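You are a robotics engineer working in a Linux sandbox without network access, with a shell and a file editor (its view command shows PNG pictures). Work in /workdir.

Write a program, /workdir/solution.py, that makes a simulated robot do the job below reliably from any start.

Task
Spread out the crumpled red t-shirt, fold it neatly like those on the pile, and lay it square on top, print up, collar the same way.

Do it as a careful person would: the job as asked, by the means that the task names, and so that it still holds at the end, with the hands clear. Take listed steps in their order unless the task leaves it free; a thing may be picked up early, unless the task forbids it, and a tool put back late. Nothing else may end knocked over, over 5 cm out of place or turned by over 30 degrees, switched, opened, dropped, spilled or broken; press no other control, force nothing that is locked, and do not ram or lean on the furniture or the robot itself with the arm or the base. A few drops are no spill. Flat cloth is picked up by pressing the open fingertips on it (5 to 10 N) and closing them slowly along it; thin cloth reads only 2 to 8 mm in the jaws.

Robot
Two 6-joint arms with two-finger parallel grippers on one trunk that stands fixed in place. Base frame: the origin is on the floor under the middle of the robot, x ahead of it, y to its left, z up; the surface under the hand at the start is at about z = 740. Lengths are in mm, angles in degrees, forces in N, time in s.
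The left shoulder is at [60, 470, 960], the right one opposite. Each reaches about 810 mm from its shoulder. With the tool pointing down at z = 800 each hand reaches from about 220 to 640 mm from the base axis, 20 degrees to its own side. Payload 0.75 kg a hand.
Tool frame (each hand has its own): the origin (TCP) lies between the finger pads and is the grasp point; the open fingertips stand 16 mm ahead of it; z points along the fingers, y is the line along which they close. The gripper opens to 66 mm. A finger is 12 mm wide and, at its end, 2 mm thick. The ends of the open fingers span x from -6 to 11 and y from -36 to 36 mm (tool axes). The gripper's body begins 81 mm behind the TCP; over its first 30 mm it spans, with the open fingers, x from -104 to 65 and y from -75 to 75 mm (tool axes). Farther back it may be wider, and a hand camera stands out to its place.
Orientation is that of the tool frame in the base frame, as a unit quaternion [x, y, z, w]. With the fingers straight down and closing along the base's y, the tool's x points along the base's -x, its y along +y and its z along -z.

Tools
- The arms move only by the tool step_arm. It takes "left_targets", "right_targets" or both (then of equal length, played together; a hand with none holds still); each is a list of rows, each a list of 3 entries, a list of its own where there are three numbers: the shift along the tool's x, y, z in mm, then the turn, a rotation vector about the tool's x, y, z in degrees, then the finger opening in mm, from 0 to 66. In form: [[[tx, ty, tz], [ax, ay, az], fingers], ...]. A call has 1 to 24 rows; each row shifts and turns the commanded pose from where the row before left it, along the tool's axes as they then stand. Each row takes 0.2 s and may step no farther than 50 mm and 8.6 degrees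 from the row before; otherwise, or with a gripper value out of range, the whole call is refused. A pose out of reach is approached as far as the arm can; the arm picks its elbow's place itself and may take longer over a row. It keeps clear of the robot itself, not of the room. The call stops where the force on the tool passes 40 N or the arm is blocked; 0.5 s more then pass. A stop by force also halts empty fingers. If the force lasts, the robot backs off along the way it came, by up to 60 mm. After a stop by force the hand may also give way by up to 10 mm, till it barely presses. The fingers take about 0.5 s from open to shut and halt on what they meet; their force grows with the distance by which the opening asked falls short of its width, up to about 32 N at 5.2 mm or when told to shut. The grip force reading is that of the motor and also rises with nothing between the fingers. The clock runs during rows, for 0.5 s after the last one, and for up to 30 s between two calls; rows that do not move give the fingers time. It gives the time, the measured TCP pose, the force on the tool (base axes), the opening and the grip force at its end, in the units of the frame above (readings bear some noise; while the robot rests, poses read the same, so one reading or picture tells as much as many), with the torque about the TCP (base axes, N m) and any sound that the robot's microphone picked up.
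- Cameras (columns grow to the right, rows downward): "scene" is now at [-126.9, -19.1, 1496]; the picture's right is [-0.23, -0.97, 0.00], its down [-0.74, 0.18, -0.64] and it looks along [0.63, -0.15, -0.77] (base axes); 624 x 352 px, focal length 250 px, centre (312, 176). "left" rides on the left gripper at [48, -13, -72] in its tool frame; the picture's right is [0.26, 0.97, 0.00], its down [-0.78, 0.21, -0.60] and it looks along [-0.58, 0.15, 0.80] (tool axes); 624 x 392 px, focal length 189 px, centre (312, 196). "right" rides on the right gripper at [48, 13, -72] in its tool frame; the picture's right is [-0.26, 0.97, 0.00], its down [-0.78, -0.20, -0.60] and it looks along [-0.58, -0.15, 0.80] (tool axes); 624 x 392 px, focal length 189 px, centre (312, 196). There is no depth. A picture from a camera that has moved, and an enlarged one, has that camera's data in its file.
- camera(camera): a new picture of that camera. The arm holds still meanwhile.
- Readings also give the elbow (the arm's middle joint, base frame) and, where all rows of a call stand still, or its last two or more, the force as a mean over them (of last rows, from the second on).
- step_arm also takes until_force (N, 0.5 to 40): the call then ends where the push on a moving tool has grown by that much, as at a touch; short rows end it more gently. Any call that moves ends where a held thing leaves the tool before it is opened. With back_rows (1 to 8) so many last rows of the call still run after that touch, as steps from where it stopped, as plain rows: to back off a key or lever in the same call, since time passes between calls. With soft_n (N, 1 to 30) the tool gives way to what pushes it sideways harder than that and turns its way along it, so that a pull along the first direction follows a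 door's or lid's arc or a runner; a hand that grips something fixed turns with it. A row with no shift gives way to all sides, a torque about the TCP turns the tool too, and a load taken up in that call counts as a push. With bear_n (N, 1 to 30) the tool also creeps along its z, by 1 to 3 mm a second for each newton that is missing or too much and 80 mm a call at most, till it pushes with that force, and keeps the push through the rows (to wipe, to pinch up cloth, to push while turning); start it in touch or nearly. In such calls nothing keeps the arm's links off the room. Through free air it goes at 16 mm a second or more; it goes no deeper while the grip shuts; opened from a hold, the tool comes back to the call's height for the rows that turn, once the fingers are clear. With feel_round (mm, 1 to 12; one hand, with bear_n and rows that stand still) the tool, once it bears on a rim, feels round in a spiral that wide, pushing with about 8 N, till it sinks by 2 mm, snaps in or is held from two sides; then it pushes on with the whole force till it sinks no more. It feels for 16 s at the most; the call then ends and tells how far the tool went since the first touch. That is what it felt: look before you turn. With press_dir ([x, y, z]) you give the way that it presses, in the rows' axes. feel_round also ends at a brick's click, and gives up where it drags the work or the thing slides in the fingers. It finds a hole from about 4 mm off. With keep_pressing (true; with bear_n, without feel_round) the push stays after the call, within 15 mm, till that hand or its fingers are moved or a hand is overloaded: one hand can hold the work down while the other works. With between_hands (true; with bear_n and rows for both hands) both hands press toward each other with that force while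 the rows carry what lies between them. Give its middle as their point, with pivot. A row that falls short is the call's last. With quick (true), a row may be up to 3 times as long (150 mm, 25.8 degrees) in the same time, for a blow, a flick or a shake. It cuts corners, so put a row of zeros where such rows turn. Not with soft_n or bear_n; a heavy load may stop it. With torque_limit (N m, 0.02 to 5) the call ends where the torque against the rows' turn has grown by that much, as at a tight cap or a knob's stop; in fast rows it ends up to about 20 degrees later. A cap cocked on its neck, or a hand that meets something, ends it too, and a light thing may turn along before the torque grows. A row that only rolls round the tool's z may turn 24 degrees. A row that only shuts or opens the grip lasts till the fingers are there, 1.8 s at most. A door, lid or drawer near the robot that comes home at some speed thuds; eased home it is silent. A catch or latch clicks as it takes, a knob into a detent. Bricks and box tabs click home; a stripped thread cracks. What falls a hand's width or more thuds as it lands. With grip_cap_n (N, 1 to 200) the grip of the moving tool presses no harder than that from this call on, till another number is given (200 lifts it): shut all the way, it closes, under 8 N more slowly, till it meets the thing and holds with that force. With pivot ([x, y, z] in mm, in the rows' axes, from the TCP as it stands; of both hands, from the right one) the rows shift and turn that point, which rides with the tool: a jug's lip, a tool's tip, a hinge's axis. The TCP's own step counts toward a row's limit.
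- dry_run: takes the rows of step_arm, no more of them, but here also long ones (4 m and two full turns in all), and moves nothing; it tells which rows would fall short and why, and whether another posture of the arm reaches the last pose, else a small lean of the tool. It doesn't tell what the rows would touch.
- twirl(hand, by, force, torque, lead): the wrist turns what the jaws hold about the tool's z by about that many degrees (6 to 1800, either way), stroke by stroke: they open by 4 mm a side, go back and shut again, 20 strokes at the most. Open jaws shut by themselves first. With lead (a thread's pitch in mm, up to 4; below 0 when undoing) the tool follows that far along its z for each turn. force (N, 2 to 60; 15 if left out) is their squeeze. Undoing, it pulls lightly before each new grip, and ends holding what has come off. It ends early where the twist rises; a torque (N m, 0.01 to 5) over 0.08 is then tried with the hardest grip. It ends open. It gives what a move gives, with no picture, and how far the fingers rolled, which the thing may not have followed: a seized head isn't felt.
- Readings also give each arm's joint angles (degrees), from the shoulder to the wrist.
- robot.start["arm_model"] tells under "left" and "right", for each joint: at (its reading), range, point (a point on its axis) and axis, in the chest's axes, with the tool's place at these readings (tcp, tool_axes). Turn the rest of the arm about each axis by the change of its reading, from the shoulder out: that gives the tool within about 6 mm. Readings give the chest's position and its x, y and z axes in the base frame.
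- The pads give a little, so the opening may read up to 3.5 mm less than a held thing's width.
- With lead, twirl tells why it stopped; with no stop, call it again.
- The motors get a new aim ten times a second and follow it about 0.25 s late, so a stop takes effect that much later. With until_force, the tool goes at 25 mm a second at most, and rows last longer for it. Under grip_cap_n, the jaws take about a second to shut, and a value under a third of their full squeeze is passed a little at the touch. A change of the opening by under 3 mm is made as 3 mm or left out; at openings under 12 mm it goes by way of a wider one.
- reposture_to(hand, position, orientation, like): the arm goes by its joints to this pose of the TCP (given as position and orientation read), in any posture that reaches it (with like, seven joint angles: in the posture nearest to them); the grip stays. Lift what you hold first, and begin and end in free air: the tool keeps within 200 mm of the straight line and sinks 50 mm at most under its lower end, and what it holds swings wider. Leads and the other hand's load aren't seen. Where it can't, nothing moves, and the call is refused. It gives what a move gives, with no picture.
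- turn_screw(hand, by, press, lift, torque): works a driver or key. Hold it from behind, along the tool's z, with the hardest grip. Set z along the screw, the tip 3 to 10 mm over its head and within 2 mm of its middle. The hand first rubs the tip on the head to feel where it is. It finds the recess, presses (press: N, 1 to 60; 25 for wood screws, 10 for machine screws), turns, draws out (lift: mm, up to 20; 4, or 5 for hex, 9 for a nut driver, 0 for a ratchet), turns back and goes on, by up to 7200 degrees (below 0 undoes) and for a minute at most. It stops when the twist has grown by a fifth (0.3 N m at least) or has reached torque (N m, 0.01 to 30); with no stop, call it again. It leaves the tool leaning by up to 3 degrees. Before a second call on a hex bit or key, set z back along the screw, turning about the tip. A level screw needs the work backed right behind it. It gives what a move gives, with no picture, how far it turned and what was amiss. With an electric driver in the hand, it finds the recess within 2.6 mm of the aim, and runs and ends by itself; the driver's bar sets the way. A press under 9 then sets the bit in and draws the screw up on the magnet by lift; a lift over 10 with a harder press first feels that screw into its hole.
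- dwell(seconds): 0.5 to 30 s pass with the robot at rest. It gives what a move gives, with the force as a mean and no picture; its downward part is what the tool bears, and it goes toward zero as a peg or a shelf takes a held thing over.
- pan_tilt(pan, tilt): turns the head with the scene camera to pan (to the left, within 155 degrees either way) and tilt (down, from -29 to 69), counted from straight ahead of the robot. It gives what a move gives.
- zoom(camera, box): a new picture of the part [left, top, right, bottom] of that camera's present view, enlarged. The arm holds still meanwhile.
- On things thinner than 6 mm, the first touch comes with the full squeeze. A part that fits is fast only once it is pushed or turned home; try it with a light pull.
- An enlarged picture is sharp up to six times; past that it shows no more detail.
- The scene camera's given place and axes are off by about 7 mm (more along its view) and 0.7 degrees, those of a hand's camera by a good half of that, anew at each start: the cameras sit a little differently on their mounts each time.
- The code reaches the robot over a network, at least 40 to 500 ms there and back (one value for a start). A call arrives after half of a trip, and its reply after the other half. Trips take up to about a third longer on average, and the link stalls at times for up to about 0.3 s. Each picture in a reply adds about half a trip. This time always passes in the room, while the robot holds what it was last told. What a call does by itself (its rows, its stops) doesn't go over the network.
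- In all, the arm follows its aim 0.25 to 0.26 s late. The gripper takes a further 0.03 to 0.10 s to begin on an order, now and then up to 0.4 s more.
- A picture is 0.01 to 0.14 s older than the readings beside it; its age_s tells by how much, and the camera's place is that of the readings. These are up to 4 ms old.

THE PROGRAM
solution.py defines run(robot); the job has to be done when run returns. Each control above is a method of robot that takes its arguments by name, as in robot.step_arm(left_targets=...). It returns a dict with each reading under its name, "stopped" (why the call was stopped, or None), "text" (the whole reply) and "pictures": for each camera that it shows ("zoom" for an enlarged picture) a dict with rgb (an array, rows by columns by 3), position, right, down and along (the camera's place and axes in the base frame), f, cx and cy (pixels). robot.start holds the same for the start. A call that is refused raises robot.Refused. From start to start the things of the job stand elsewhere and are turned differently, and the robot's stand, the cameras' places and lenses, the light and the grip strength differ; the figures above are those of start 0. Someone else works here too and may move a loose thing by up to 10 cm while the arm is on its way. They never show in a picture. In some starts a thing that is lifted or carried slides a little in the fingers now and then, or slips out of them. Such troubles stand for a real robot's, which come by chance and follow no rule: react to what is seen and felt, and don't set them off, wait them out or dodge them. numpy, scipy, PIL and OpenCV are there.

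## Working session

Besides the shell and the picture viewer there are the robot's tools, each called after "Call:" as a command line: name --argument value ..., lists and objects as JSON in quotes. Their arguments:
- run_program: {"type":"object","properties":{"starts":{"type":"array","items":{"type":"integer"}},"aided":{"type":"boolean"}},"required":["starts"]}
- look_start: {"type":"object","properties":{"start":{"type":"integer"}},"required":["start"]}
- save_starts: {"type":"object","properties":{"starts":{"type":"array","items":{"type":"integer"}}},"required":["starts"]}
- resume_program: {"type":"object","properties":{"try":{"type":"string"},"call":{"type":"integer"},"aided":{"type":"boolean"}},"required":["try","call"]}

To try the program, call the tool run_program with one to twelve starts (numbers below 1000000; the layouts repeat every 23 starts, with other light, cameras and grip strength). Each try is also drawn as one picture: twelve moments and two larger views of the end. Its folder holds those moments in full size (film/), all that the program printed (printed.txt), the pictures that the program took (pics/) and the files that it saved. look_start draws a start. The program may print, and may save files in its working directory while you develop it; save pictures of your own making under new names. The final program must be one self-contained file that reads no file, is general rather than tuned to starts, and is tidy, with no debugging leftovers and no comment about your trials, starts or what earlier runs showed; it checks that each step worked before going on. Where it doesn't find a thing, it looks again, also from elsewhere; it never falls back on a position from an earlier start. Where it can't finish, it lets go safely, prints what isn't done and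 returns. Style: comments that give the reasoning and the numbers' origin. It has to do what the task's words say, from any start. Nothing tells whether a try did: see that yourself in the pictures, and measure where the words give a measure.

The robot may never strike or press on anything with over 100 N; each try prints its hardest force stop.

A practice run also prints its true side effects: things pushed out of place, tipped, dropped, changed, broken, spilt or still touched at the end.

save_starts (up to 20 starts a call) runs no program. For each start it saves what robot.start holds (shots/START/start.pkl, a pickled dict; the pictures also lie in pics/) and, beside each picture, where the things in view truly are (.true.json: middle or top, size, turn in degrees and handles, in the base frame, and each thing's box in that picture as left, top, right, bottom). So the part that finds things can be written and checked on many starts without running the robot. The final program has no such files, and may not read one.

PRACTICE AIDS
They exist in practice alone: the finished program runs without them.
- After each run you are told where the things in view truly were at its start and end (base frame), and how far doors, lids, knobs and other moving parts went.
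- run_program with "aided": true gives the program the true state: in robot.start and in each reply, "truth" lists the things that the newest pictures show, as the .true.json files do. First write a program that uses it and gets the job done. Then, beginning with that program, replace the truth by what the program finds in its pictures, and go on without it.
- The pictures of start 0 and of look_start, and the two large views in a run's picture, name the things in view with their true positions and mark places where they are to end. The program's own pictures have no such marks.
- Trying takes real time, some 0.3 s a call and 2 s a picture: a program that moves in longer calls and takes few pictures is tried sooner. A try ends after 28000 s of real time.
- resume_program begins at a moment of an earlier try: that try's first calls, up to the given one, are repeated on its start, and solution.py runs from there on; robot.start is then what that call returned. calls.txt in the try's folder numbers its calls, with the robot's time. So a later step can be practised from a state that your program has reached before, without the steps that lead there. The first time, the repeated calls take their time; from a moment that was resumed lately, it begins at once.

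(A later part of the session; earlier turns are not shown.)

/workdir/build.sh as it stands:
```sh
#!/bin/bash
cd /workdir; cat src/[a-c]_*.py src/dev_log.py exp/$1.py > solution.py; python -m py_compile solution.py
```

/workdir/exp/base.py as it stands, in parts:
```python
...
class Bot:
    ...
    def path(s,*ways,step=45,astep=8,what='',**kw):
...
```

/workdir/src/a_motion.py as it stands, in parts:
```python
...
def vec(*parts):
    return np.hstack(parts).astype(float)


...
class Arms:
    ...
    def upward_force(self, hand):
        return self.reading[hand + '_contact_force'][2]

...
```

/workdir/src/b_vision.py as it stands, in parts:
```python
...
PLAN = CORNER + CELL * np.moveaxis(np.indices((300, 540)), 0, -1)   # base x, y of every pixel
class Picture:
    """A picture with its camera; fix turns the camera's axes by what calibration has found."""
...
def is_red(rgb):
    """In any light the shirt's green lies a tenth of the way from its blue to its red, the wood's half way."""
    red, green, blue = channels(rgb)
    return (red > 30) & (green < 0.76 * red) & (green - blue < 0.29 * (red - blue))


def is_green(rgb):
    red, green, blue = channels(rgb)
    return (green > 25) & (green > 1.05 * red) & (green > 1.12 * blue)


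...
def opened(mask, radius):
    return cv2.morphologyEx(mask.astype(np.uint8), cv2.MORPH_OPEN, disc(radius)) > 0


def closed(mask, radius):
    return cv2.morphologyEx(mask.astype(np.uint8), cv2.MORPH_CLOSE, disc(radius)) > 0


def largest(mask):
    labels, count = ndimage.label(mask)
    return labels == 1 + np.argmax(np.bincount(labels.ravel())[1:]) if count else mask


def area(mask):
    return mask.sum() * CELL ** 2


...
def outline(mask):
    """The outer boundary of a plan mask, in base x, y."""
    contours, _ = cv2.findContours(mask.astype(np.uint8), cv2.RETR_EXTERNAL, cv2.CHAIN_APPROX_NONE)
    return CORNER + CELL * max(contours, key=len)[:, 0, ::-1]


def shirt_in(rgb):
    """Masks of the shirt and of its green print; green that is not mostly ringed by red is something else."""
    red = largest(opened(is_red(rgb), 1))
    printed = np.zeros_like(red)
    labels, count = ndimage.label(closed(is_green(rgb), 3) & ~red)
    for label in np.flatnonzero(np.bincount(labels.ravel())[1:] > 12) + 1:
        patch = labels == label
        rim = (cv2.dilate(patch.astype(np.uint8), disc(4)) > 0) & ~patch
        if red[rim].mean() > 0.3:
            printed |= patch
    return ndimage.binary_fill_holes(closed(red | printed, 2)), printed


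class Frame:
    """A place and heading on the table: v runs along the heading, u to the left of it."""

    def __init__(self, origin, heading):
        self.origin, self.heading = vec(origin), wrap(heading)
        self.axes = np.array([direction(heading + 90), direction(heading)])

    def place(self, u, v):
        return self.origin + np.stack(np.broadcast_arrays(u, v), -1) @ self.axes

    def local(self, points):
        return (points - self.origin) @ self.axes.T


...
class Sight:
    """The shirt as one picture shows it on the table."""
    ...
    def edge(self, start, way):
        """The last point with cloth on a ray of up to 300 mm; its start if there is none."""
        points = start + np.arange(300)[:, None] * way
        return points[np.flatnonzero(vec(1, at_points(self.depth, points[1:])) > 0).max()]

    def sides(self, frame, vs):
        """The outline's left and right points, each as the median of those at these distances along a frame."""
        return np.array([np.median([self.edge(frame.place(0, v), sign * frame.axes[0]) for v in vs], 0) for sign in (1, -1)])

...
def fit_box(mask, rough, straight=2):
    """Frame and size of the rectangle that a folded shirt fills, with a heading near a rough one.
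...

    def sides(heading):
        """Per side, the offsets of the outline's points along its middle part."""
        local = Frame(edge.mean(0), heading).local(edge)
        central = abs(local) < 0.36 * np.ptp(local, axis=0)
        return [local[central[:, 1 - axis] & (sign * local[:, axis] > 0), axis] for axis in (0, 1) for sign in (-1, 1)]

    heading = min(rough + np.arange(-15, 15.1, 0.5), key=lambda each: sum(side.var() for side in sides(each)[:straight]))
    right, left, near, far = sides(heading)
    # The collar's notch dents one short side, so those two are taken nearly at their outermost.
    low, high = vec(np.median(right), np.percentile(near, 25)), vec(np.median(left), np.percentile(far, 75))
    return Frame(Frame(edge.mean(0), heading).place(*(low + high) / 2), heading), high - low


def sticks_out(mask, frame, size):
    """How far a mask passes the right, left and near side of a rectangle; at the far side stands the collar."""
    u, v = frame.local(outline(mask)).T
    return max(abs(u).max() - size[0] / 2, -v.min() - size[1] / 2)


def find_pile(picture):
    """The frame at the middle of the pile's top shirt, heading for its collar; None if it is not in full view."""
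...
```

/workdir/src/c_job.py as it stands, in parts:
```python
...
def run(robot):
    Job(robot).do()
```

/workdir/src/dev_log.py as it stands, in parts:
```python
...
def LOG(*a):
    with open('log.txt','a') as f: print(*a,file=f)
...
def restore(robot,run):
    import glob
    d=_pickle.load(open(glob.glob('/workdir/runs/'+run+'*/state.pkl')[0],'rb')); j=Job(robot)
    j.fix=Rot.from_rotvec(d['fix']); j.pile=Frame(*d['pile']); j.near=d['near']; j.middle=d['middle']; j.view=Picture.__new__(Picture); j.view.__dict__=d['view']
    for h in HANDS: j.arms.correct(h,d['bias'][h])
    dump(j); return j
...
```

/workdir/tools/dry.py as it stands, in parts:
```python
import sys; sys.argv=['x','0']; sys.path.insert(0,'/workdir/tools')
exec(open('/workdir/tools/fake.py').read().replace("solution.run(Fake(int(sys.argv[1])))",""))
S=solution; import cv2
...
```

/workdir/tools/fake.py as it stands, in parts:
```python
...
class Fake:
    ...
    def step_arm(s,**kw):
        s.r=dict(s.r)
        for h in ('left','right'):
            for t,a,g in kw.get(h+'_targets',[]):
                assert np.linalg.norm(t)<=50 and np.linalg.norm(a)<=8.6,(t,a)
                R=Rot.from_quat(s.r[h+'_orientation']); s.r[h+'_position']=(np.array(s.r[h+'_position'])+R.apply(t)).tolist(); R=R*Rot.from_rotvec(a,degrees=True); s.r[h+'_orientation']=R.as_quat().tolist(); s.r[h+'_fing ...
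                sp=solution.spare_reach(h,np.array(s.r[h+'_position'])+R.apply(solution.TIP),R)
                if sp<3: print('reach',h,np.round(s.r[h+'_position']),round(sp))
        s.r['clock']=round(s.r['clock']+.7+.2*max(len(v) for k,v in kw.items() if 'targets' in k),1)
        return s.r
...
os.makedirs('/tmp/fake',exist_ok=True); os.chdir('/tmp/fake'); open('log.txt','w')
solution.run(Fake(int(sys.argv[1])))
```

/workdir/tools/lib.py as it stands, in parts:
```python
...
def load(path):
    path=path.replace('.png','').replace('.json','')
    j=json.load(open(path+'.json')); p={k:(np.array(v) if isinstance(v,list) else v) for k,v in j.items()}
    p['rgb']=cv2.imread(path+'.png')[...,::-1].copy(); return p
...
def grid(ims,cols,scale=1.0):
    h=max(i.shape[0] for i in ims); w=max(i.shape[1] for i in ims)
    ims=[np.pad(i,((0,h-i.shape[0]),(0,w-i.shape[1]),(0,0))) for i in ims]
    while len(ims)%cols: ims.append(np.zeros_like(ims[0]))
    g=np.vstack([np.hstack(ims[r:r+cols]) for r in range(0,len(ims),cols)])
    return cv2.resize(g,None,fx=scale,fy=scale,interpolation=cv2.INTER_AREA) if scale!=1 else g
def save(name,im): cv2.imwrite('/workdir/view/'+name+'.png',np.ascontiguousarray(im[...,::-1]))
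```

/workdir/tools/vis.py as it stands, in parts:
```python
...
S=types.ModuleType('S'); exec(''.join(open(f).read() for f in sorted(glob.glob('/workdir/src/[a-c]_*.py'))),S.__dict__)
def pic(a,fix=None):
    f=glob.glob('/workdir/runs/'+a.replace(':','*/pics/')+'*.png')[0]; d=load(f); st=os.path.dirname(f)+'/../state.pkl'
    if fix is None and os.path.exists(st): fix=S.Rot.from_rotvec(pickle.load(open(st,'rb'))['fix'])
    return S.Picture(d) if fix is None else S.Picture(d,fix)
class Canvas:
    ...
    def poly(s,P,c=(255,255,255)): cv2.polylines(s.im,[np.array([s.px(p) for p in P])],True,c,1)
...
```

```bash
cd /workdir && ls runs/031_start0; grep truth runs/031_start0/log.txt | tail -3; python - <<'E'
import json
d=json.load(open('/workdir/shots/0/pics/000_scene.true.json')) if __import__('os').path.exists('/workdir/shots/0/pics/000_scene.true.json') else None
print(json.dumps(d)[:3000])
E
ls shots/0 shots/0/pics
```

```text
calls.txt
film
film.png
log.txt
pics
printed.txt
solution.py
state.pkl
     truth [[409, -167, 813], [423, -234, 814], [362, -209, 807], [390, -237, 819]] neck [449, -206, 804] open 0.26 top 842.0 corners [[481, -268, 813], [422, -108, 821], [239, -165, 824], [297, -336, 822]]
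     truth [[409, -167, 813], [423, -234, 814], [362, -209, 807], [390, -237, 819]] neck [449, -206, 804] open 0.26 top 842.0 corners [[481, -268, 813], [424, -108, 818], [239, -165, 825], [297, -336, 822]]
     truth [[409, -167, 813], [423, -234, 814], [362, -209, 807], [390, -237, 819]] neck [449, -206, 804] open 0.26 top 842.0 corners [[481, -268, 813], [424, -108, 818], [239, -165, 825], [297, -336, 822]]
{"time_s": 0.0, "things": [{"name": "small red t-shirt", "centre": [394.0, 42.0, 753.0], "corners": [[571.0, 74.0, 744.0], [324.0, 209.0, 746.0], [296.0, -65.0, 763.0], [538.0, -5.0, 743.0]], "top_z": 788.0, "own_corners": [[438.0, 176.0, 757.0], [318.0, 35.0, 741.0], [571.0, 74.0, 744.0], [424.0, 3.0, 756.0]], "lies_open": 0.35, "neck": [422.0, 15.0, 750.0], "box": [209, 168, 297, 232]}, {"name": "folded green t-shirt", "centre": [370.0, -381.0, 792.0], "size": [189.0, 229.0, 21.0], "yaw": -90.0, "tilt": 0, "foot_top_z": [782.0, 802.0], "box": [344, 158, 409, 209]}, {"name": "folded cream t-shirt", "centre": [378.0, -375.0, 771.0], "size": [189.0, 229.0, 21.0], "yaw": -89.0, "tilt": 0, "foot_top_z": [758.0, 783.0], "box": [342, 169, 406, 213]}, {"name": "folded green t-shirt", "centre": [370.0, -383.0, 750.0], "size": [189.0, 229.0, 21.0], "yaw": -91.0, "tilt": 0, "foot_top_z": [738.0, 762.0], "box": [348, 185, 406, 217]}]}
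shots/0:
pics
start.pkl

shots/0/pics:
000_left.json
000_left.png
000_left.true.json
000_right.json
000_right.png
000_right.true.json
000_scene.json
000_scene.png
000_scene.true.json
```

```bash
cd /workdir && python - <<'E'
import re
p='src/b_vision.py'; s=open(p).read()
a=s.index('def shirt_in(rgb):'); b=s.index('class Frame:')
s=s[:a]+'''def shirt_in(rgb):
    """Masks of the shirt and of its green print; green that lies mostly outside the red's hull is something else."""
    red = largest(opened(is_red(rgb), 1))
    printed, hull = np.zeros_like(red), np.zeros(red.shape, np.uint8)
    if red.any():
        cv2.fillConvexPoly(hull, cv2.convexHull(np.argwhere(red)[:, ::-1]), 1)
    labels, _ = ndimage.label(closed(is_green(rgb), 3) & ~red)
    for label in np.flatnonzero(np.bincount(labels.ravel())[1:] > 12) + 1:
        if hull[labels == label].mean() > 0.7:
            printed |= labels == label
    return ndimage.binary_fill_holes(closed(red | printed, 2)), printed


'''+s[b:]
a=s.index('    def sides(heading):'); b=s.index('def sticks_out')
s=s[:a]+'''    def sides(heading):
        """Per side, the offsets of the outline's points along its middle part."""
        local = Frame(edge.mean(0), heading).local(edge)
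        part = 2 * (local - local.min(0)) / np.ptp(local, axis=0) - 1
        return [local[(abs(part[:, 1 - axis]) < 0.75) & (sign * part[:, axis] > 0.55), axis] for axis in (0, 1) for sign in (-1, 1)]

    def roughness(heading):
        return sum(abs(side - np.median(side)).mean() if len(side) else np.inf for side in sides(heading)[:straight])

    heading = min(rough + np.arange(-15, 15.1, 0.5), key=roughness)
    right, left, near, far = (np.median(side) if len(side) else 0 for side in sides(heading))
    low, high = vec(right, near), vec(left, far)
    return Frame(Frame(edge.mean(0), heading).place(*(low + high) / 2), heading), high - low


'''+s[b:]
open(p,'w').write(s)
E
cat > /tmp/p.py <<'E'
exec(open('/workdir/tools/vis.py').read().split("if __name__")[0])
import json
ims=[]
for a,h in [('031:113',3),('028:118',3),('029:109',3),('031:135',15),('029:124',15)]:
    p=pic(a); z=753 if a not in('031:135','029:124') else 816
    g=S.Sight(p,z); m=S.PLAN[g.mask].mean(0); f,size=S.fit_box(g.mask,h,3)
    print(a,f.origin.round(),f.heading,size.round(),S.sticks_out(g.mask,f,size).round(),S.area(g.printed))
    c=Canvas(p,z=z,x0=m[0]-160,x1=m[0]+160,y0=m[1]-160,y1=m[1]+160,k=0.9,label=a); c.poly(S.outline(g.mask),(0,0,255)); c.poly(f.place(np.array([1,1,-1,-1])*size[0]/2,np.array([1,-1,-1,1])*size[1]/2)); ims.append(c.im[:350,:350])
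save('a',grid(ims,5))
for i in range(27):
    st=pickle.load(open(f'/workdir/shots/{i}/start.pkl','rb')); p=S.Picture(st['pictures']['scene']); f=S.find_pile(p)
    t=[t for t in json.load(open(f'/workdir/shots/{i}/pics/000_scene.true.json'))['things'] if t['name'].startswith('folded') and t['centre'][2]>785]
    print(i,None if f is None else ((f.origin-t[0]['centre'][:2]).round(),round(f.heading-t[0]['yaw']-90,1)), S.area(S.Sight(p).printed))
E
python /tmp/p.py
```

```text
031:113 [566.  31.] 7.5 [180. 216.] 3.0 3644.0
028:118 [571.  17.] 4.5 [194. 225.] 22.0 3280.0
029:109 [573.  34.] 7.5 [189. 203.] 4.0 3120.0
031:135 [ 368. -228.] 17.5 [197. 208.] 5.0 3704.0
029:124 [ 329. -245.] 8.0 [207. 191.] 16.0 3788.0
0 (array([-6.,  7.]), np.float64(0.0)) 0.0
1 (array([-18., -10.]), np.float64(2.1)) 0.0
2 (array([-25.,   0.]), np.float64(2.0)) 0.0
3 (array([-10., -16.]), np.float64(1.5)) 0.0
4 (array([ 8., -6.]), np.float64(1.3)) 0.0
5 (array([-10.,  -8.]), np.float64(1.5)) 0.0
6 (array([-12., -11.]), np.float64(1.2)) 0.0
7 (array([-24.,  11.]), np.float64(2.3)) 0.0
8 (array([-10.,   2.]), np.float64(1.9)) 0.0
9 (array([1., 4.]), np.float64(0.0)) 0.0
10 (array([-4., -2.]), np.float64(0.0)) 0.0
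11 (array([ 4., -3.]), np.float64(1.0)) 0.0
12 (array([-18.,   7.]), np.float64(0.0)) 0.0
13 (array([-3.,  0.]), np.float64(1.5)) 0.0
14 (array([-6., -3.]), np.float64(1.0)) 0.0
15 (array([  7., -10.]), np.float64(0.0)) 0.0
16 (array([-19.,   8.]), np.float64(0.0)) 0.0
17 (array([-14., -12.]), np.float64(0.0)) 0.0
18 (array([-17.,  -2.]), np.float64(0.2)) 0.0
19 (array([-14.,   2.]), np.float64(1.0)) 0.0
20 (array([ -5., -22.]), np.float64(1.7)) 0.0
21 (array([-9.,  2.]), np.float64(0.0)) 0.0
22 (array([-5., -0.]), np.float64(1.0)) 0.0
23 (array([-25.,  15.]), np.float64(2.0)) 0.0
24 (array([7., 4.]), np.float64(1.7)) 0.0
25 (array([-11., -11.]), np.float64(1.2)) 0.0
26 (array([ 5., -0.]), np.float64(1.9)) 0.0
```

View /workdir/view/a.png

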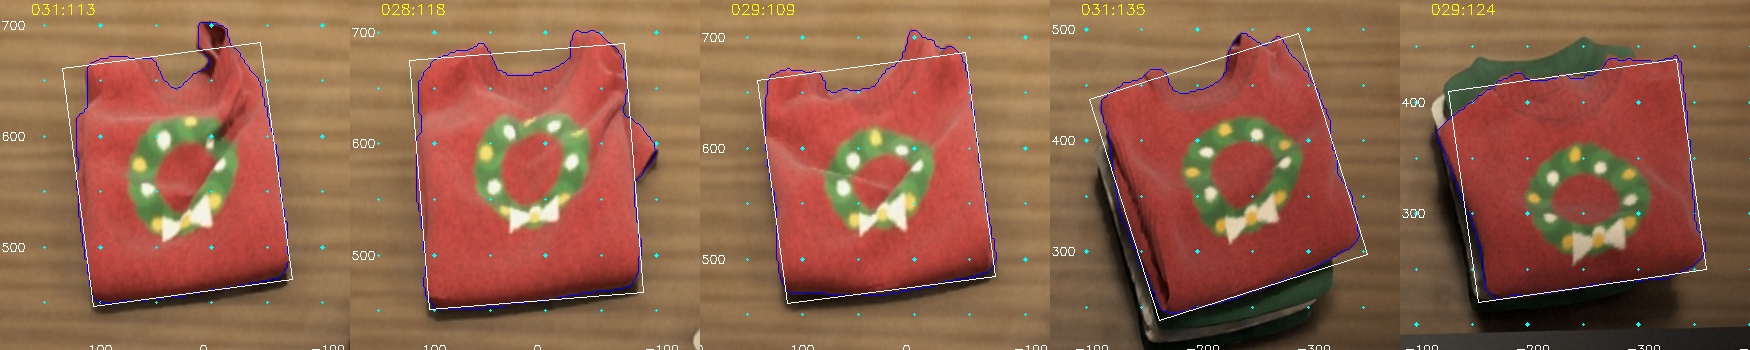

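```bash
cd /workdir && ls runs/031_start0/pics | grep png | tr '\n' ' '; echo; grep -n "zoom\|camera" runs/031_start0/log.txt | cut -c1-100; ls runs/014_start0/pics | grep png | tr '\n' ' ';  grep  "zoom\|camera" runs/014_start0/log.txt | cut -c1-100; ls runs/017_start0/pics | grep png | tr '\n' ' '
```

```text
059_zoom.png 062_zoom.png 067_zoom.png 074_zoom.png 079_zoom.png 081_zoom.png 090_zoom.png 092_zoom.png 098_zoom.png 112_zoom.png 113_zoom.png 115_zoom.png 118_left.png 119_right.png 120_zoom.png 123_zoom.png 126_zoom.png 130_zoom.png 132_zoom.png 135_zoom.png 
2:1 t= real=11 zoom zoom<look
7:3 t= real=1 zoom zoom<look
15:7 t= real=2 zoom zoom<look
27:12 t= real=3 zoom zoom<look
37:16 t= real=1 zoom zoom<look
44:18 t= real=1 zoom zoom<look
56:24 t= real=1 zoom zoom<look
61:26 t= real=1 zoom zoom<look
69:30 t= real=3 zoom zoom<look
92:41 t= real=1 zoom zoom<look_at_pile
95:42 t= real=1 zoom zoom<look
100:44 t= real=1 zoom zoom<look
106:47 t= real=4 camera lay_on_pile<_run_code
108:48 t= real=5 camera lay_on_pile<_run_code
110:49 t= real=4 zoom zoom<SNAP
115:51 t= real=2 zoom zoom<SNAP
122:54 t= real=3 zoom zoom<SNAP
129:57 t= real=4 zoom zoom<SNAP
134:59 t= real=3 zoom zoom<SNAP
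141:62 t= real=1 zoom zoom<look_at_pile
000_left.png 000_right.png 000_scene.png 002_scene.png 004_zoom.png 007_zoom.png 009_zoom.png 012_zoom.png 013_zoom.png 014_zoom.png 016_zoom.png 023_zoom.png 030_zoom.png 032_zoom.png 034_zoom.png 040_zoom.png 043_zoom.png 048_zoom.png 050_zoom.png 054_zoom.png 2 t= real=1 camera turn_head<_run_code
4 t= real=1 zoom zoom<calibrate
6 t= real=1 zoom zoom<calibrate
8 t= real=1 zoom zoom<calibrate
10 t= real=1 zoom zoom<look_at_pile
11 t= real=1 zoom zoom<look
12 t= real=1 zoom zoom<look
14 t= real=1 zoom zoom<look
19 t= real=3 zoom zoom<look
24 t= real=3 zoom zoom<hanging
26 t= real=2 zoom zoom<hanging
28 t= real=3 zoom zoom<hanging
33 t= real=1 zoom zoom<look
35 t= real=1 zoom zoom<look
39 t= real=3 zoom zoom<hanging
41 t= real=2 zoom zoom<look
44 t= real=1 zoom zoom<look
042_zoom.png 047_left.png 048_right.png 051_zoom.png 053_zoom.png 057_zoom.png 
```

```bash
cd /workdir && ./build.sh full && cat > tools/dry2.py <<'E'
import sys; sys.argv=['x','0']; sys.path.insert(0,'/workdir/tools')
exec(open('/workdir/tools/fake.py').read().replace("solution.run(Fake(int(sys.argv[1])))",""))
from lib import load; import glob
S=solution
def P(a): return load(glob.glob('/workdir/runs/'+a.replace(':','*/pics/')+'*.png')[0])
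SEQ=dict(prepare=['014_start0:004','014_start0:007','014_start0:009','014_start0:013','014_start0:012'],
 spread_out=['014_start0:012','014_start0:013','014_start0:016','014_start0:023','014_start0:030','014_start0:032','014_start0:034','014_start0:040','014_start0:043','031:059'],
 fold_sleeves=['031:059','031:062','031:067','031:074'],tuck_hem=['031:079','031:081','031:090'],fold_in_half=['031:090','031:092','031:098'],
 lay_on_pile=['031:113','014_start0:012','031:112','031:113','031:115','031:112'],finish=['031:135'])
class F(Fake):
    def zoom(s,**k):
        fr=sys._getframe(); names=[]
        while fr: names.append(fr.f_code.co_name); fr=fr.f_back
        if 'SNAP' in names: return Fake.zoom(s)
        st=next(n for n in names if n in SEQ); L=SEQ[st]; a=L.pop(0) if len(L)>1 else L[0]; S.LOG('   pic',a,names[2:6]); return {'pictures':{'zoom':P(a)}}
    def step_arm(s,**k):
        r=Fake.step_arm(s,**k)
        for h in S.HANDS: r[h+'_contact_force']=[0,0,8 if r[h+'_position'][2]<765 else 0]
        return r
S.run(F(0)); print(open('log.txt').read())
E
python tools/dry2.py 2>&1 | grep -v "zoom zoom" | cut -c1-150
```

```text
spread_out: the shirt has been moved
spread_out: the pile is not in sight
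spread_out: the pile is not in sight
spread_out: the pile is not in sight
spread_out: the pile is not in sight
spread_out: the pile is not in sight
spread_out: the pile is not in sight
spread_out: the pile is not in sight
Not done: the shirt is not folded and on the pile.
1 t=0.0 real=0 pan_tilt turn_head<prepare
2 t= real=0 camera turn_head<prepare
3 t=2.7 real=0 step_arm step_aside<prepare | l [300, 470, 980] F[0, 0, 0] gap 40.0/0 | r [300, -470, 980] F[0, 0, 0] gap 40.0/0
   pic 014_start0:004 ['zoom', 'calibrate', 'prepare', 'attempt']
5 t=6.0 real=0 step_arm calibrate<prepare | l [310, 80, 835] F[0, 0, 0] gap 2.3/0 | r [310, -80, 835] F[0, 0, 0] gap 2.3/0
   pic 014_start0:007 ['zoom', 'calibrate', 'prepare', 'attempt']
7 t=8.1 real=0 step_arm calibrate<prepare | l [560, 80, 835] F[0, 0, 0] gap 2.3/0 | r [560, -80, 835] F[0, 0, 0] gap 2.3/0
   pic 014_start0:009 ['zoom', 'calibrate', 'prepare', 'attempt']
calibrated 4 [-0.5   0.32 -0.41] {'left': array([3., 0., 0.]), 'right': array([-5.,  0., -0.])}
9 t=11.8 real=0 step_arm step_aside<calibrate | l [297, 470, 980] F[0, 0, 0] gap 40.0/0 | r [305, -470, 980] F[0, 0, 0] gap 40.0/0
   pic 014_start0:013 ['zoom', 'search', 'find_shirt', 'prepare']
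   pic 014_start0:012 ['zoom', 'search', 'look_at_pile', 'prepare']
pile at [ 357. -380.] 0
pile [ 357. -380.] 0.0 near 220.0
   pic 014_start0:012 ['zoom', 'search', 'look_at_pile', 'make_room']
pile at [ 357. -380.] 0
   pic 014_start0:013 ['zoom', 'search', 'find_shirt', 'spread_out']
spread [721. -17.] -174 yoke 0.33 neck 0.52 area 0.34381309489472167 print 0.0
14 t=14.7 real=0 step_arm pinch<shake_out | l [434, 167, 785] F[0, 0, 0] gap 36.0/0
   pic 014_start0:016 ['zoom', 'glance', 'pinch', 'shake_out']
16 t=15.8 real=0 step_arm press_and_shut<pinch | l [434, 167, 741] F[0, 0, 8] gap 36.0/0
17 t=17.3 real=0 step_arm press_and_shut<pinch | l [434, 167, 741] F[0, 0, 8] gap 2.3/0
18 t=21.0 real=0 step_arm carry<shake_out | l [362, -45, 1300] F[0, 0, 0] gap 2.3/0
19 t=23.7 real=0 step_arm carry<shake_out | l [362, 175, 1110] F[0, 0, 0] gap 2.3/0
   pic 014_start0:023 ['zoom', 'glance', 'shake_out', 'spread_out']
21 t=27.0 real=0 step_arm pinch<shake_out | r [452, -19, 785] F[0, 0, 0] gap 36.0/0
   pic 014_start0:030 ['zoom', 'glance', 'pinch', 'shake_out']
SETBACK spread_out the shirt has been moved
23 t=27.9 real=0 step_arm let_go<set_down | r [452, -19, 785] F[0, 0, 0] gap 30.0/0
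24 t=31.2 real=0 step_arm step_aside<let_go | r [305, -470, 980] F[0, 0, 0] gap 40.0/0
25 t=35.1 real=0 step_arm set_down<attempt | l [327, 30, 780] F[0, 0, 0] gap 2.3/0
26 t=36.0 real=0 step_arm let_go<set_down | l [327, 30, 780] F[0, 0, 0] gap 30.0/0
27 t=39.3 real=0 step_arm step_aside<let_go | l [297, 470, 980] F[0, 0, 0] gap 40.0/0
   pic 014_start0:032 ['zoom', 'search', 'look_at_pile', 'make_room']
29 t=39.3 real=0 pan_tilt turn_head<search
30 t= real=0 camera turn_head<search
   pic 014_start0:034 ['zoom', 'search', 'look_at_pile', 'make_room']
32 t=39.3 real=0 pan_tilt turn_head<search
33 t= real=0 camera turn_head<search
   pic 014_start0:040 ['zoom', 'search', 'look_at_pile', 'make_room']
35 t=39.3 real=0 pan_tilt turn_head<search
36 t= real=0 camera turn_head<search
   pic 014_start0:043 ['zoom', 'search', 'look_at_pile', 'make_room']
38 t=39.3 real=0 pan_tilt turn_head<search
39 t= real=0 camera turn_head<search
   pic 031:059 ['zoom', 'search', 'look_at_pile', 'make_room']
41 t=39.3 real=0 pan_tilt turn_head<search
42 t= real=0 camera turn_head<search
SETBACK spread_out the pile is not in sight
43 t=40.2 real=0 step_arm let_go<set_down | l [297, 470, 980] F[0, 0, 0] gap 30.0/0 | r [305, -470, 980] F[0, 0, 0] gap 30.0/0
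44 t=41.9 real=0 step_arm step_aside<let_go | l [297, 470, 980] F[0, 0, 0] gap 40.0/0 | r [305, -470, 980] F[0, 0, 0] gap 40.0/0
   pic 031:059 ['zoom', 'search', 'look_at_pile', 'make_room']
46 t=41.9 real=0 pan_tilt turn_head<search
47 t= real=0 camera turn_head<search
   pic 031:059 ['zoom', 'search', 'look_at_pile', 'make_room']
49 t=41.9 real=0 pan_tilt turn_head<search
50 t= real=0 camera turn_head<search
   pic 031:059 ['zoom', 'search', 'look_at_pile', 'make_room']
52 t=41.9 real=0 pan_tilt turn_head<search
53 t= real=0 camera turn_head<search
   pic 031:059 ['zoom', 'search', 'look_at_pile', 'make_room']
55 t=41.9 real=0 pan_tilt turn_head<search
56 t= real=0 camera turn_head<search
   pic 031:059 ['zoom', 'search', 'look_at_pile', 'make_room']
58 t=41.9 real=0 pan_tilt turn_head<search
59 t= real=0 camera turn_head<search
SETBACK spread_out the pile is not in sight
60 t=42.8 real=0 step_arm let_go<set_down | l [297, 470, 980] F[0, 0, 0] gap 30.0/0 | r [305, -470, 980] F[0, 0, 0] gap 30.0/0
61 t=44.5 real=0 step_arm step_aside<let_go | l [297, 470, 980] F[0, 0, 0] gap 40.0/0 | r [305, -470, 980] F[0, 0, 0] gap 40.0/0
   pic 031:059 ['zoom', 'search', 'look_at_pile', 'make_room']
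63 t=44.5 real=0 pan_tilt turn_head<search
64 t= real=0 camera turn_head<search
   pic 031:059 ['zoom', 'search', 'look_at_pile', 'make_room']
66 t=44.5 real=0 pan_tilt turn_head<search
67 t= real=0 camera turn_head<search
   pic 031:059 ['zoom', 'search', 'look_at_pile', 'make_room']
69 t=44.5 real=0 pan_tilt turn_head<search
70 t= real=0 camera turn_head<search
   pic 031:059 ['zoom', 'search', 'look_at_pile', 'make_room']
72 t=44.5 real=0 pan_tilt turn_head<search
73 t= real=0 camera turn_head<search
   pic 031:059 ['zoom', 'search', 'look_at_pile', 'make_room']
75 t=44.5 real=0 pan_tilt turn_head<search
76 t= real=0 camera turn_head<search
SETBACK spread_out the pile is not in sight
77 t=45.4 real=0 step_arm let_go<set_down | l [297, 470, 980] F[0, 0, 0] gap 30.0/0 | r [305, -470, 980] F[0, 0, 0] gap 30.0/0
78 t=47.1 real=0 step_arm step_aside<let_go | l [297, 470, 980] F[0, 0, 0] gap 40.0/0 | r [305, -470, 980] F[0, 0, 0] gap 40.0/0
   pic 031:059 ['zoom', 'search', 'look_at_pile', 'make_room']
80 t=47.1 real=0 pan_tilt turn_head<search
81 t= real=0 camera turn_head<search
   pic 031:059 ['zoom', 'search', 'look_at_pile', 'make_room']
83 t=47.1 real=0 pan_tilt turn_head<search
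84 t= real=0 camera turn_head<search
   pic 031:059 ['zoom', 'search', 'look_at_pile', 'make_room']
86 t=47.1 real=0 pan_tilt turn_head<search
87 t= real=0 camera turn_head<search
   pic 031:059 ['zoom', 'search', 'look_at_pile', 'make_room']
89 t=47.1 real=0 pan_tilt turn_head<search
90 t= real=0 camera turn_head<search
   pic 031:059 ['zoom', 'search', 'look_at_pile', 'make_room']
92 t=47.1 real=0 pan_tilt turn_head<search
93 t= real=0 camera turn_head<search
SETBACK spread_out the pile is not in sight
94 t=48.0 real=0 step_arm let_go<set_down | l [297, 470, 980] F[0, 0, 0] gap 30.0/0 | r [305, -470, 980] F[0, 0, 0] gap 30.0/0
95 t=49.7 real=0 step_arm step_aside<let_go | l [297, 470, 980] F[0, 0, 0] gap 40.0/0 | r [305, -470, 980] F[0, 0, 0] gap 40.0/0
   pic 031:059 ['zoom', 'search', 'look_at_pile', 'make_room']
97 t=49.7 real=0 pan_tilt turn_head<search
98 t= real=0 camera turn_head<search
   pic 031:059 ['zoom', 'search', 'look_at_pile', 'make_room']
100 t=49.7 real=0 pan_tilt turn_head<search
101 t= real=0 camera turn_head<search
   pic 031:059 ['zoom', 'search', 'look_at_pile', 'make_room']
103 t=49.7 real=0 pan_tilt turn_head<search
104 t= real=0 camera turn_head<search
   pic 031:059 ['zoom', 'search', 'look_at_pile', 'make_room']
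106 t=49.7 real=0 pan_tilt turn_head<search
107 t= real=0 camera turn_head<search
   pic 031:059 ['zoom', 'search', 'look_at_pile', 'make_room']
109 t=49.7 real=0 pan_tilt turn_head<search
110 t= real=0 camera turn_head<search
SETBACK spread_out the pile is not in sight
111 t=50.6 real=0 step_arm let_go<set_down | l [297, 470, 980] F[0, 0, 0] gap 30.0/0 | r [305, -470, 980] F[0, 0, 0] gap 30.0/0
112 t=52.3 real=0 step_arm step_aside<let_go | l [297, 470, 980] F[0, 0, 0] gap 40.0/0 | r [305, -470, 980] F[0, 0, 0] gap 40.0/0
   pic 031:059 ['zoom', 'search', 'look_at_pile', 'make_room']
114 t=52.3 real=0 pan_tilt turn_head<search
115 t= real=0 camera turn_head<search
   pic 031:059 ['zoom', 'search', 'look_at_pile', 'make_room']
117 t=52.3 real=0 pan_tilt turn_head<search
118 t= real=0 camera turn_head<search
   pic 031:059 ['zoom', 'search', 'look_at_pile', 'make_room']
120 t=52.3 real=0 pan_tilt turn_head<search
121 t= real=0 camera turn_head<search
   pic 031:059 ['zoom', 'search', 'look_at_pile', 'make_room']
123 t=52.3 real=0 pan_tilt turn_head<search
124 t= real=0 camera turn_head<search
   pic 031:059 ['zoom', 'search', 'look_at_pile', 'make_room']
126 t=52.3 real=0 pan_tilt turn_head<search
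127 t= real=0 camera turn_head<search
SETBACK spread_out the pile is not in sight
128 t=53.2 real=0 step_arm let_go<set_down | l [297, 470, 980] F[0, 0, 0] gap 30.0/0 | r [305, -470, 980] F[0, 0, 0] gap 30.0/0
129 t=54.9 real=0 step_arm step_aside<let_go | l [297, 470, 980] F[0, 0, 0] gap 40.0/0 | r [305, -470, 980] F[0, 0, 0] gap 40.0/0
   pic 031:059 ['zoom', 'search', 'look_at_pile', 'make_room']
131 t=54.9 real=0 pan_tilt turn_head<search
132 t= real=0 camera turn_head<search
   pic 031:059 ['zoom', 'search', 'look_at_pile', 'make_room']
134 t=54.9 real=0 pan_tilt turn_head<search
135 t= real=0 camera turn_head<search
   pic 031:059 ['zoom', 'search', 'look_at_pile', 'make_room']
137 t=54.9 real=0 pan_tilt turn_head<search
138 t= real=0 camera turn_head<search
   pic 031:059 ['zoom', 'search', 'look_at_pile', 'make_room']
140 t=54.9 real=0 pan_tilt turn_head<search
141 t= real=0 camera turn_head<search
   pic 031:059 ['zoom', 'search', 'look_at_pile', 'make_room']
143 t=54.9 real=0 pan_tilt turn_head<search
144 t= real=0 camera turn_head<search
SETBACK spread_out the pile is not in sight
145 t=55.8 real=0 step_arm let_go<set_down | l [297, 470, 980] F[0, 0, 0] gap 30.0/0 | r [305, -470, 980] F[0, 0, 0] gap 30.0/0
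146 t=57.5 real=0 step_arm step_aside<let_go | l [297, 470, 980] F[0, 0, 0] gap 40.0/0 | r [305, -470, 980] F[0, 0, 0] gap 40.0/0
   pic 031:135 ['zoom', 'search', 'look_at_pile', 'finish']
148 t=57.5 real=0 pan_tilt turn_head<search
149 t= real=0 camera turn_head<search
   pic 031:135 ['zoom', 'search', 'look_at_pile', 'finish']
151 t=57.5 real=0 pan_tilt turn_head<search
152 t= real=0 camera turn_head<search
   pic 031:135 ['zoom', 'search', 'look_at_pile', 'finish']
154 t=57.5 real=0 pan_tilt turn_head<search
155 t= real=0 camera turn_head<search
   pic 031:135 ['zoom', 'search', 'look_at_pile', 'finish']
157 t=57.5 real=0 pan_tilt turn_head<search
158 t= real=0 camera turn_head<search
   pic 031:135 ['zoom', 'search', 'look_at_pile', 'finish']
160 t=57.5 real=0 pan_tilt turn_head<search
161 t= real=0 camera turn_head<search
```

```bash
cd /workdir && python - <<'E'
p='tools/dry2.py'; s=open(p).read()
a=s.index('SEQ='); b=s.index('    def step_arm')
s=s[:a]+'''SEQ=dict(prepare=['014_start0:004','014_start0:007','014_start0:009','014_start0:013'],
 spread_out=['014_start0:013','014_start0:023','014_start0:034','014_start0:040','014_start0:043','031:059'],
 fold_sleeves=['031:059','031:067','031:074'],tuck_hem=['031:079','031:090'],fold_in_half=['031:090','031:098'],
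 lay_on_pile=['031:113'],finish=['031:135'])
class F(Fake):
    last=None
    def zoom(s,**k):
        fr=sys._getframe(); names=[]
        while fr: names.append(fr.f_code.co_name); fr=fr.f_back
        if 'SNAP' in names: return Fake.zoom(s)
        st=next(n for n in names if n in SEQ); L=SEQ[st]
        if 'pinch' in names: a=s.last
        elif ('look_at_pile' in names and st!='finish') or names[2]=='lay_on_pile': a='031:112' if 'move_pile' in names or names[2]=='lay_on_pile' else '014_start0:012'
        else: a=s.last=L.pop(0) if len(L)>1 else L[0]
        return {'pictures':{'zoom':P(a)}}
'''+s[b:]
open(p,'w').write(s)
E
python tools/dry2.py 2>&1 | grep -v "zoom zoom\|press_and_shut\|step_aside\|camera\|pan_tilt" | sed 's/real=0 step_arm//; s/F\[[^]]*\]//g; s/gap //g' | cut -c1-130 | tail -n +8 | head -110
```

```text
Not done: the pile is not back in its place.
5 t=6.0  calibrate<prepare | l [310, 80, 835]  2.3/0 | r [310, -80, 835]  2.3/0
7 t=8.1  calibrate<prepare | l [560, 80, 835]  2.3/0 | r [560, -80, 835]  2.3/0
calibrated 4 [-0.5   0.32 -0.41] {'left': array([3., 0., 0.]), 'right': array([-5.,  0., -0.])}
pile at [ 357. -380.] 0
pile [ 357. -380.] 0.0 near 220.0
pile at [ 357. -380.] 0
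spread [721. -17.] -174 yoke 0.33 neck 0.52 area 0.34381309489472167 print 0.0
14 t=14.7  pinch<shake_out | l [434, 167, 785]  36.0/0
18 t=21.0  carry<shake_out | l [362, -45, 1300]  2.3/0
19 t=23.7  carry<shake_out | l [362, 175, 1110]  2.3/0
21 t=27.0  pinch<shake_out | r [452, -19, 785]  36.0/0
25 t=33.1  carry<stretch | l [597, 243, 1140]  2.3/0 | r [605, -183, 1140]  2.3/0
span 425.99174052519936 sag 70.0 slack 30.673521159252886
27 t=34.0  carry<stretch | l [597, 254, 1140]  2.3/0 | r [605, -195, 1140]  2.3/0
SETBACK spread_out the shirt is not seen hanging
29 t=37.3  set_down<attempt | l [327, 254, 780]  2.3/0 | r [335, -195, 780]  2.3/0
30 t=38.2  let_go<set_down | l [327, 254, 780]  30.0/0 | r [335, -195, 780]  30.0/0
pile at [ 357. -380.] 0
spread [121. 167.] -36 yoke 0.66 neck 1.0 area 0.5646984493249275 print 0.0
34 t=45.2  pinch<lay_by_shoulders | l [505, 66, 785]  40.0/0 | r [337, -173, 785]  40.0/0
38 t=51.9  carry<lay_by_shoulders | l [682, 152, 1152]  2.3/0 | r [690, -152, 1152]  2.3/0
40 t=56.0  carry<lay_by_shoulders | l [265, 152, 750]  2.3/0 | r [273, -152, 750]  2.3/0
41 t=56.9  let_go<lay_by_shoulders | l [265, 152, 750]  30.0/0 | r [273, -152, 750]  30.0/0
spread [650.  12.] 180 yoke 0.73 neck 0.6 area 0.9724339692611974 print 0.0
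line [643.  33.] -178.2 u -241.0 247.0 v 418.0
line [643.  33.] -178.2 u -241.0 247.0 v 418.0
45 t=63.5  pinch<fold_sleeves | l [328, 244, 785]  40.0/0 | r [333, -204, 785]  40.0/0
49 t=69.2  carry<turn_over | l [312, 9, 762]  2.3/0
fold at 87.50000000000006 more 3.0000000000001137
51 t=70.1  carry<fold_sleeves | l [308, 6, 748]  2.3/0
52 t=71.8  wipe_off<fold_sleeves | l [309, -43, 788]  24.0/0
54 t=78.4  carry<turn_over | r [302, 43, 769]  2.3/0
fold at 113.99999999999994 more 55.999999999999886
56 t=79.7  carry<fold_sleeves | r [296, 98, 755]  2.3/0
57 t=81.4  wipe_off<fold_sleeves | r [294, 148, 795]  24.0/0
   widths [(20, -99, 107), (75, -99, 98), (130, -94, 92), (185, -90, 89), (240, -89, 88), (295, -89, 90), (350, -88, 93), (405, 0,
strip [628.  37.] -177.3 length 403.0 top 93.0 all 107.0
hem left 101.68550040736355 55.73872951401212
hem right 107.06266058676778 1.3677328193751948
60 t=89.0  pinch<tuck_hem | l [580, 106, 785]  30.0/0 | r [595, -44, 785]  30.0/0
64 t=93.5  carry<turn_over | l [581, 71, 752]  2.3/0 | r [593, 2, 752]  2.3/0
65 t=95.2  wipe_off<tuck_hem | l [581, 71, 792]  24.0/0 | r [593, 2, 792]  24.0/0
   widths [(20, -88, 75), (75, -90, 85), (130, -89, 88), (185, -87, 92), (240, -88, 91), (295, -90, 91), (350, -90, 93), (405, 0, 
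strip [643.  31.] -179.6 length 403.0 top 92.0 all 92.0
hem left 89.75382137878636 73.93623283130995
hem right 84.28685413000996 69.26255457517549
   widths [(20, -87, 76), (75, -89, 86), (130, -88, 89), (185, -87, 92), (240, -87, 92), (295, -90, 91), (350, -91, 92), (405, 0, 
strip [643.  32.] -179.2 length 404.0 top 92.0 all 92.0
demand the sides are not folded in neatly True
69 t=103.2  pinch<fold_in_half | l [264, 102, 785]  35.0/0 | r [263, -47, 785]  35.0/0
73 t=107.3  carry<fold_in_half | l [221, 95, 862]  2.3/0 | r [231, -41, 862]  2.3/0
length 395.48797459074655 back 37.600533143126086 hem [612.65718071  28.4764301 ] end [656.1652524  29.0629898]
75 t=108.6  carry<steer | l [307, 98, 855]  2.3/0 | r [318, -49, 855]  2.3/0
76 t=110.1  carry<steer | l [437, 100, 862]  2.3/0 | r [447, -48, 862]  2.3/0
77 t=111.6  carry<steer | l [553, 102, 832]  2.3/0 | r [563, -46, 832]  2.3/0
78 t=112.9  carry<steer | l [622, 102, 792]  2.3/0 | r [632, -45, 792]  2.3/0
79 t=114.0  carry<steer | l [652, 103, 761]  2.3/0 | r [654, -45, 761]  2.3/0
81 t=115.9  wipe_off<fold_in_half | l [694, 110, 801]  24.0/0 | r [694, -52, 801]  24.0/0
packet [564.  30.] 5.8 [179. 216.] out 3.520192583848626 print 3608.0
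demand the packet is not neat True
pile at [ 357. -380.] 0
85 t=123.7  move_pile<lay_on_pile | r [362, -510, 772]  66.0/0
86 t=128.2  move_pile<lay_on_pile | r [364, -330, 765]  66.0/0
87 t=132.5  move_pile<lay_on_pile | r [305, -470, 980]  40.0/0
pile at [ 343. -231.] 12
89 t=136.8  move_pile<lay_on_pile | r [375, -358, 772]  66.0/0
90 t=139.7  move_pile<lay_on_pile | r [363, -306, 765]  66.0/0
91 t=144.0  move_pile<lay_on_pile | r [305, -470, 980]  40.0/0
pile at [ 343. -231.] 12
93 t=148.3  move_pile<lay_on_pile | r [375, -358, 772]  66.0/0
94 t=151.4  move_pile<lay_on_pile | r [361, -283, 765]  66.0/0
95 t=155.7  move_pile<lay_on_pile | r [305, -470, 980]  40.0/0
pile at [ 343. -231.] 12
packet [564.  30.] 5.8 [179. 216.] out 3.520192583848626 print 3608.0
demand the packet is not neat True
tail 122.03905841643856 grip [577.7986757   30.96178927] span 121.34564188386733
98 t=159.0  pinch<lay_on_pile | l [568, 99, 800]  66.0/0 | r [590, -37, 800]  66.0/0
102 t=164.5  carry<lay_on_pile | l [479, 82, 964]  2.3/0 | r [499, -38, 964]  2.3/0
pile at [ 345. -229.] 12
104 t=167.8  carry<steer | l [221, -194, 964]  2.3/0 | r [255, -312, 964]  2.3/0
105 t=168.9  carry<steer | l [227, -193, 924]  2.3/0 | r [261, -311, 924]  2.3/0
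106 t=170.2  carry<steer | l [283, -180, 887]  2.3/0 | r [317, -299, 887]  2.3/0
107 t=171.3  carry<steer | l [329, -170, 852]  2.3/0 | r [363, -289, 852]  2.3/0
108 t=172.4  carry<steer | l [336, -169, 816]  2.3/0 | r [370, -287, 816]  2.3/0
at [array([61.,  8., 14.]), array([-61.,   8.,  14.])] end 7.814600329284573
109 t=174.1  wipe_off<lay_on_pile | l [329, -136, 856]  24.0/0 | r [377, -319, 856]  24.0/0
on pile [ 4. 12.] 4.0 [193. 206.] out 4.2333652041099015
112 t=181.7  move_pile<finish | r [322, -103, 772]  66.0/0
113 t=185.8  move_pile<finish | r [362, -256, 765]  66.0/0
114 t=189.9  move_pile<finish | r [305, -470, 980]  40.0/0
pile at [ 355. -223.] 16
116 t=193.4  move_pile<finish | r [324, -99, 772]  66.0/0
117 t=197.9  move_pile<finish | r [362, -281, 765]  66.0/0
118 t=202.0  move_pile<finish | r [305, -470, 980]  40.0/0
pile at [ 355. -223.] 16
120 t=205.5  move_pile<finish | r [324, -99, 772]  66.0/0
121 t=210.4  move_pile<finish | r [362, -306, 765]  66.0/0
122 t=214.5  move_pile<finish | r [305, -470, 980]  40.0/0
pile at [ 355. -223.] 16
```

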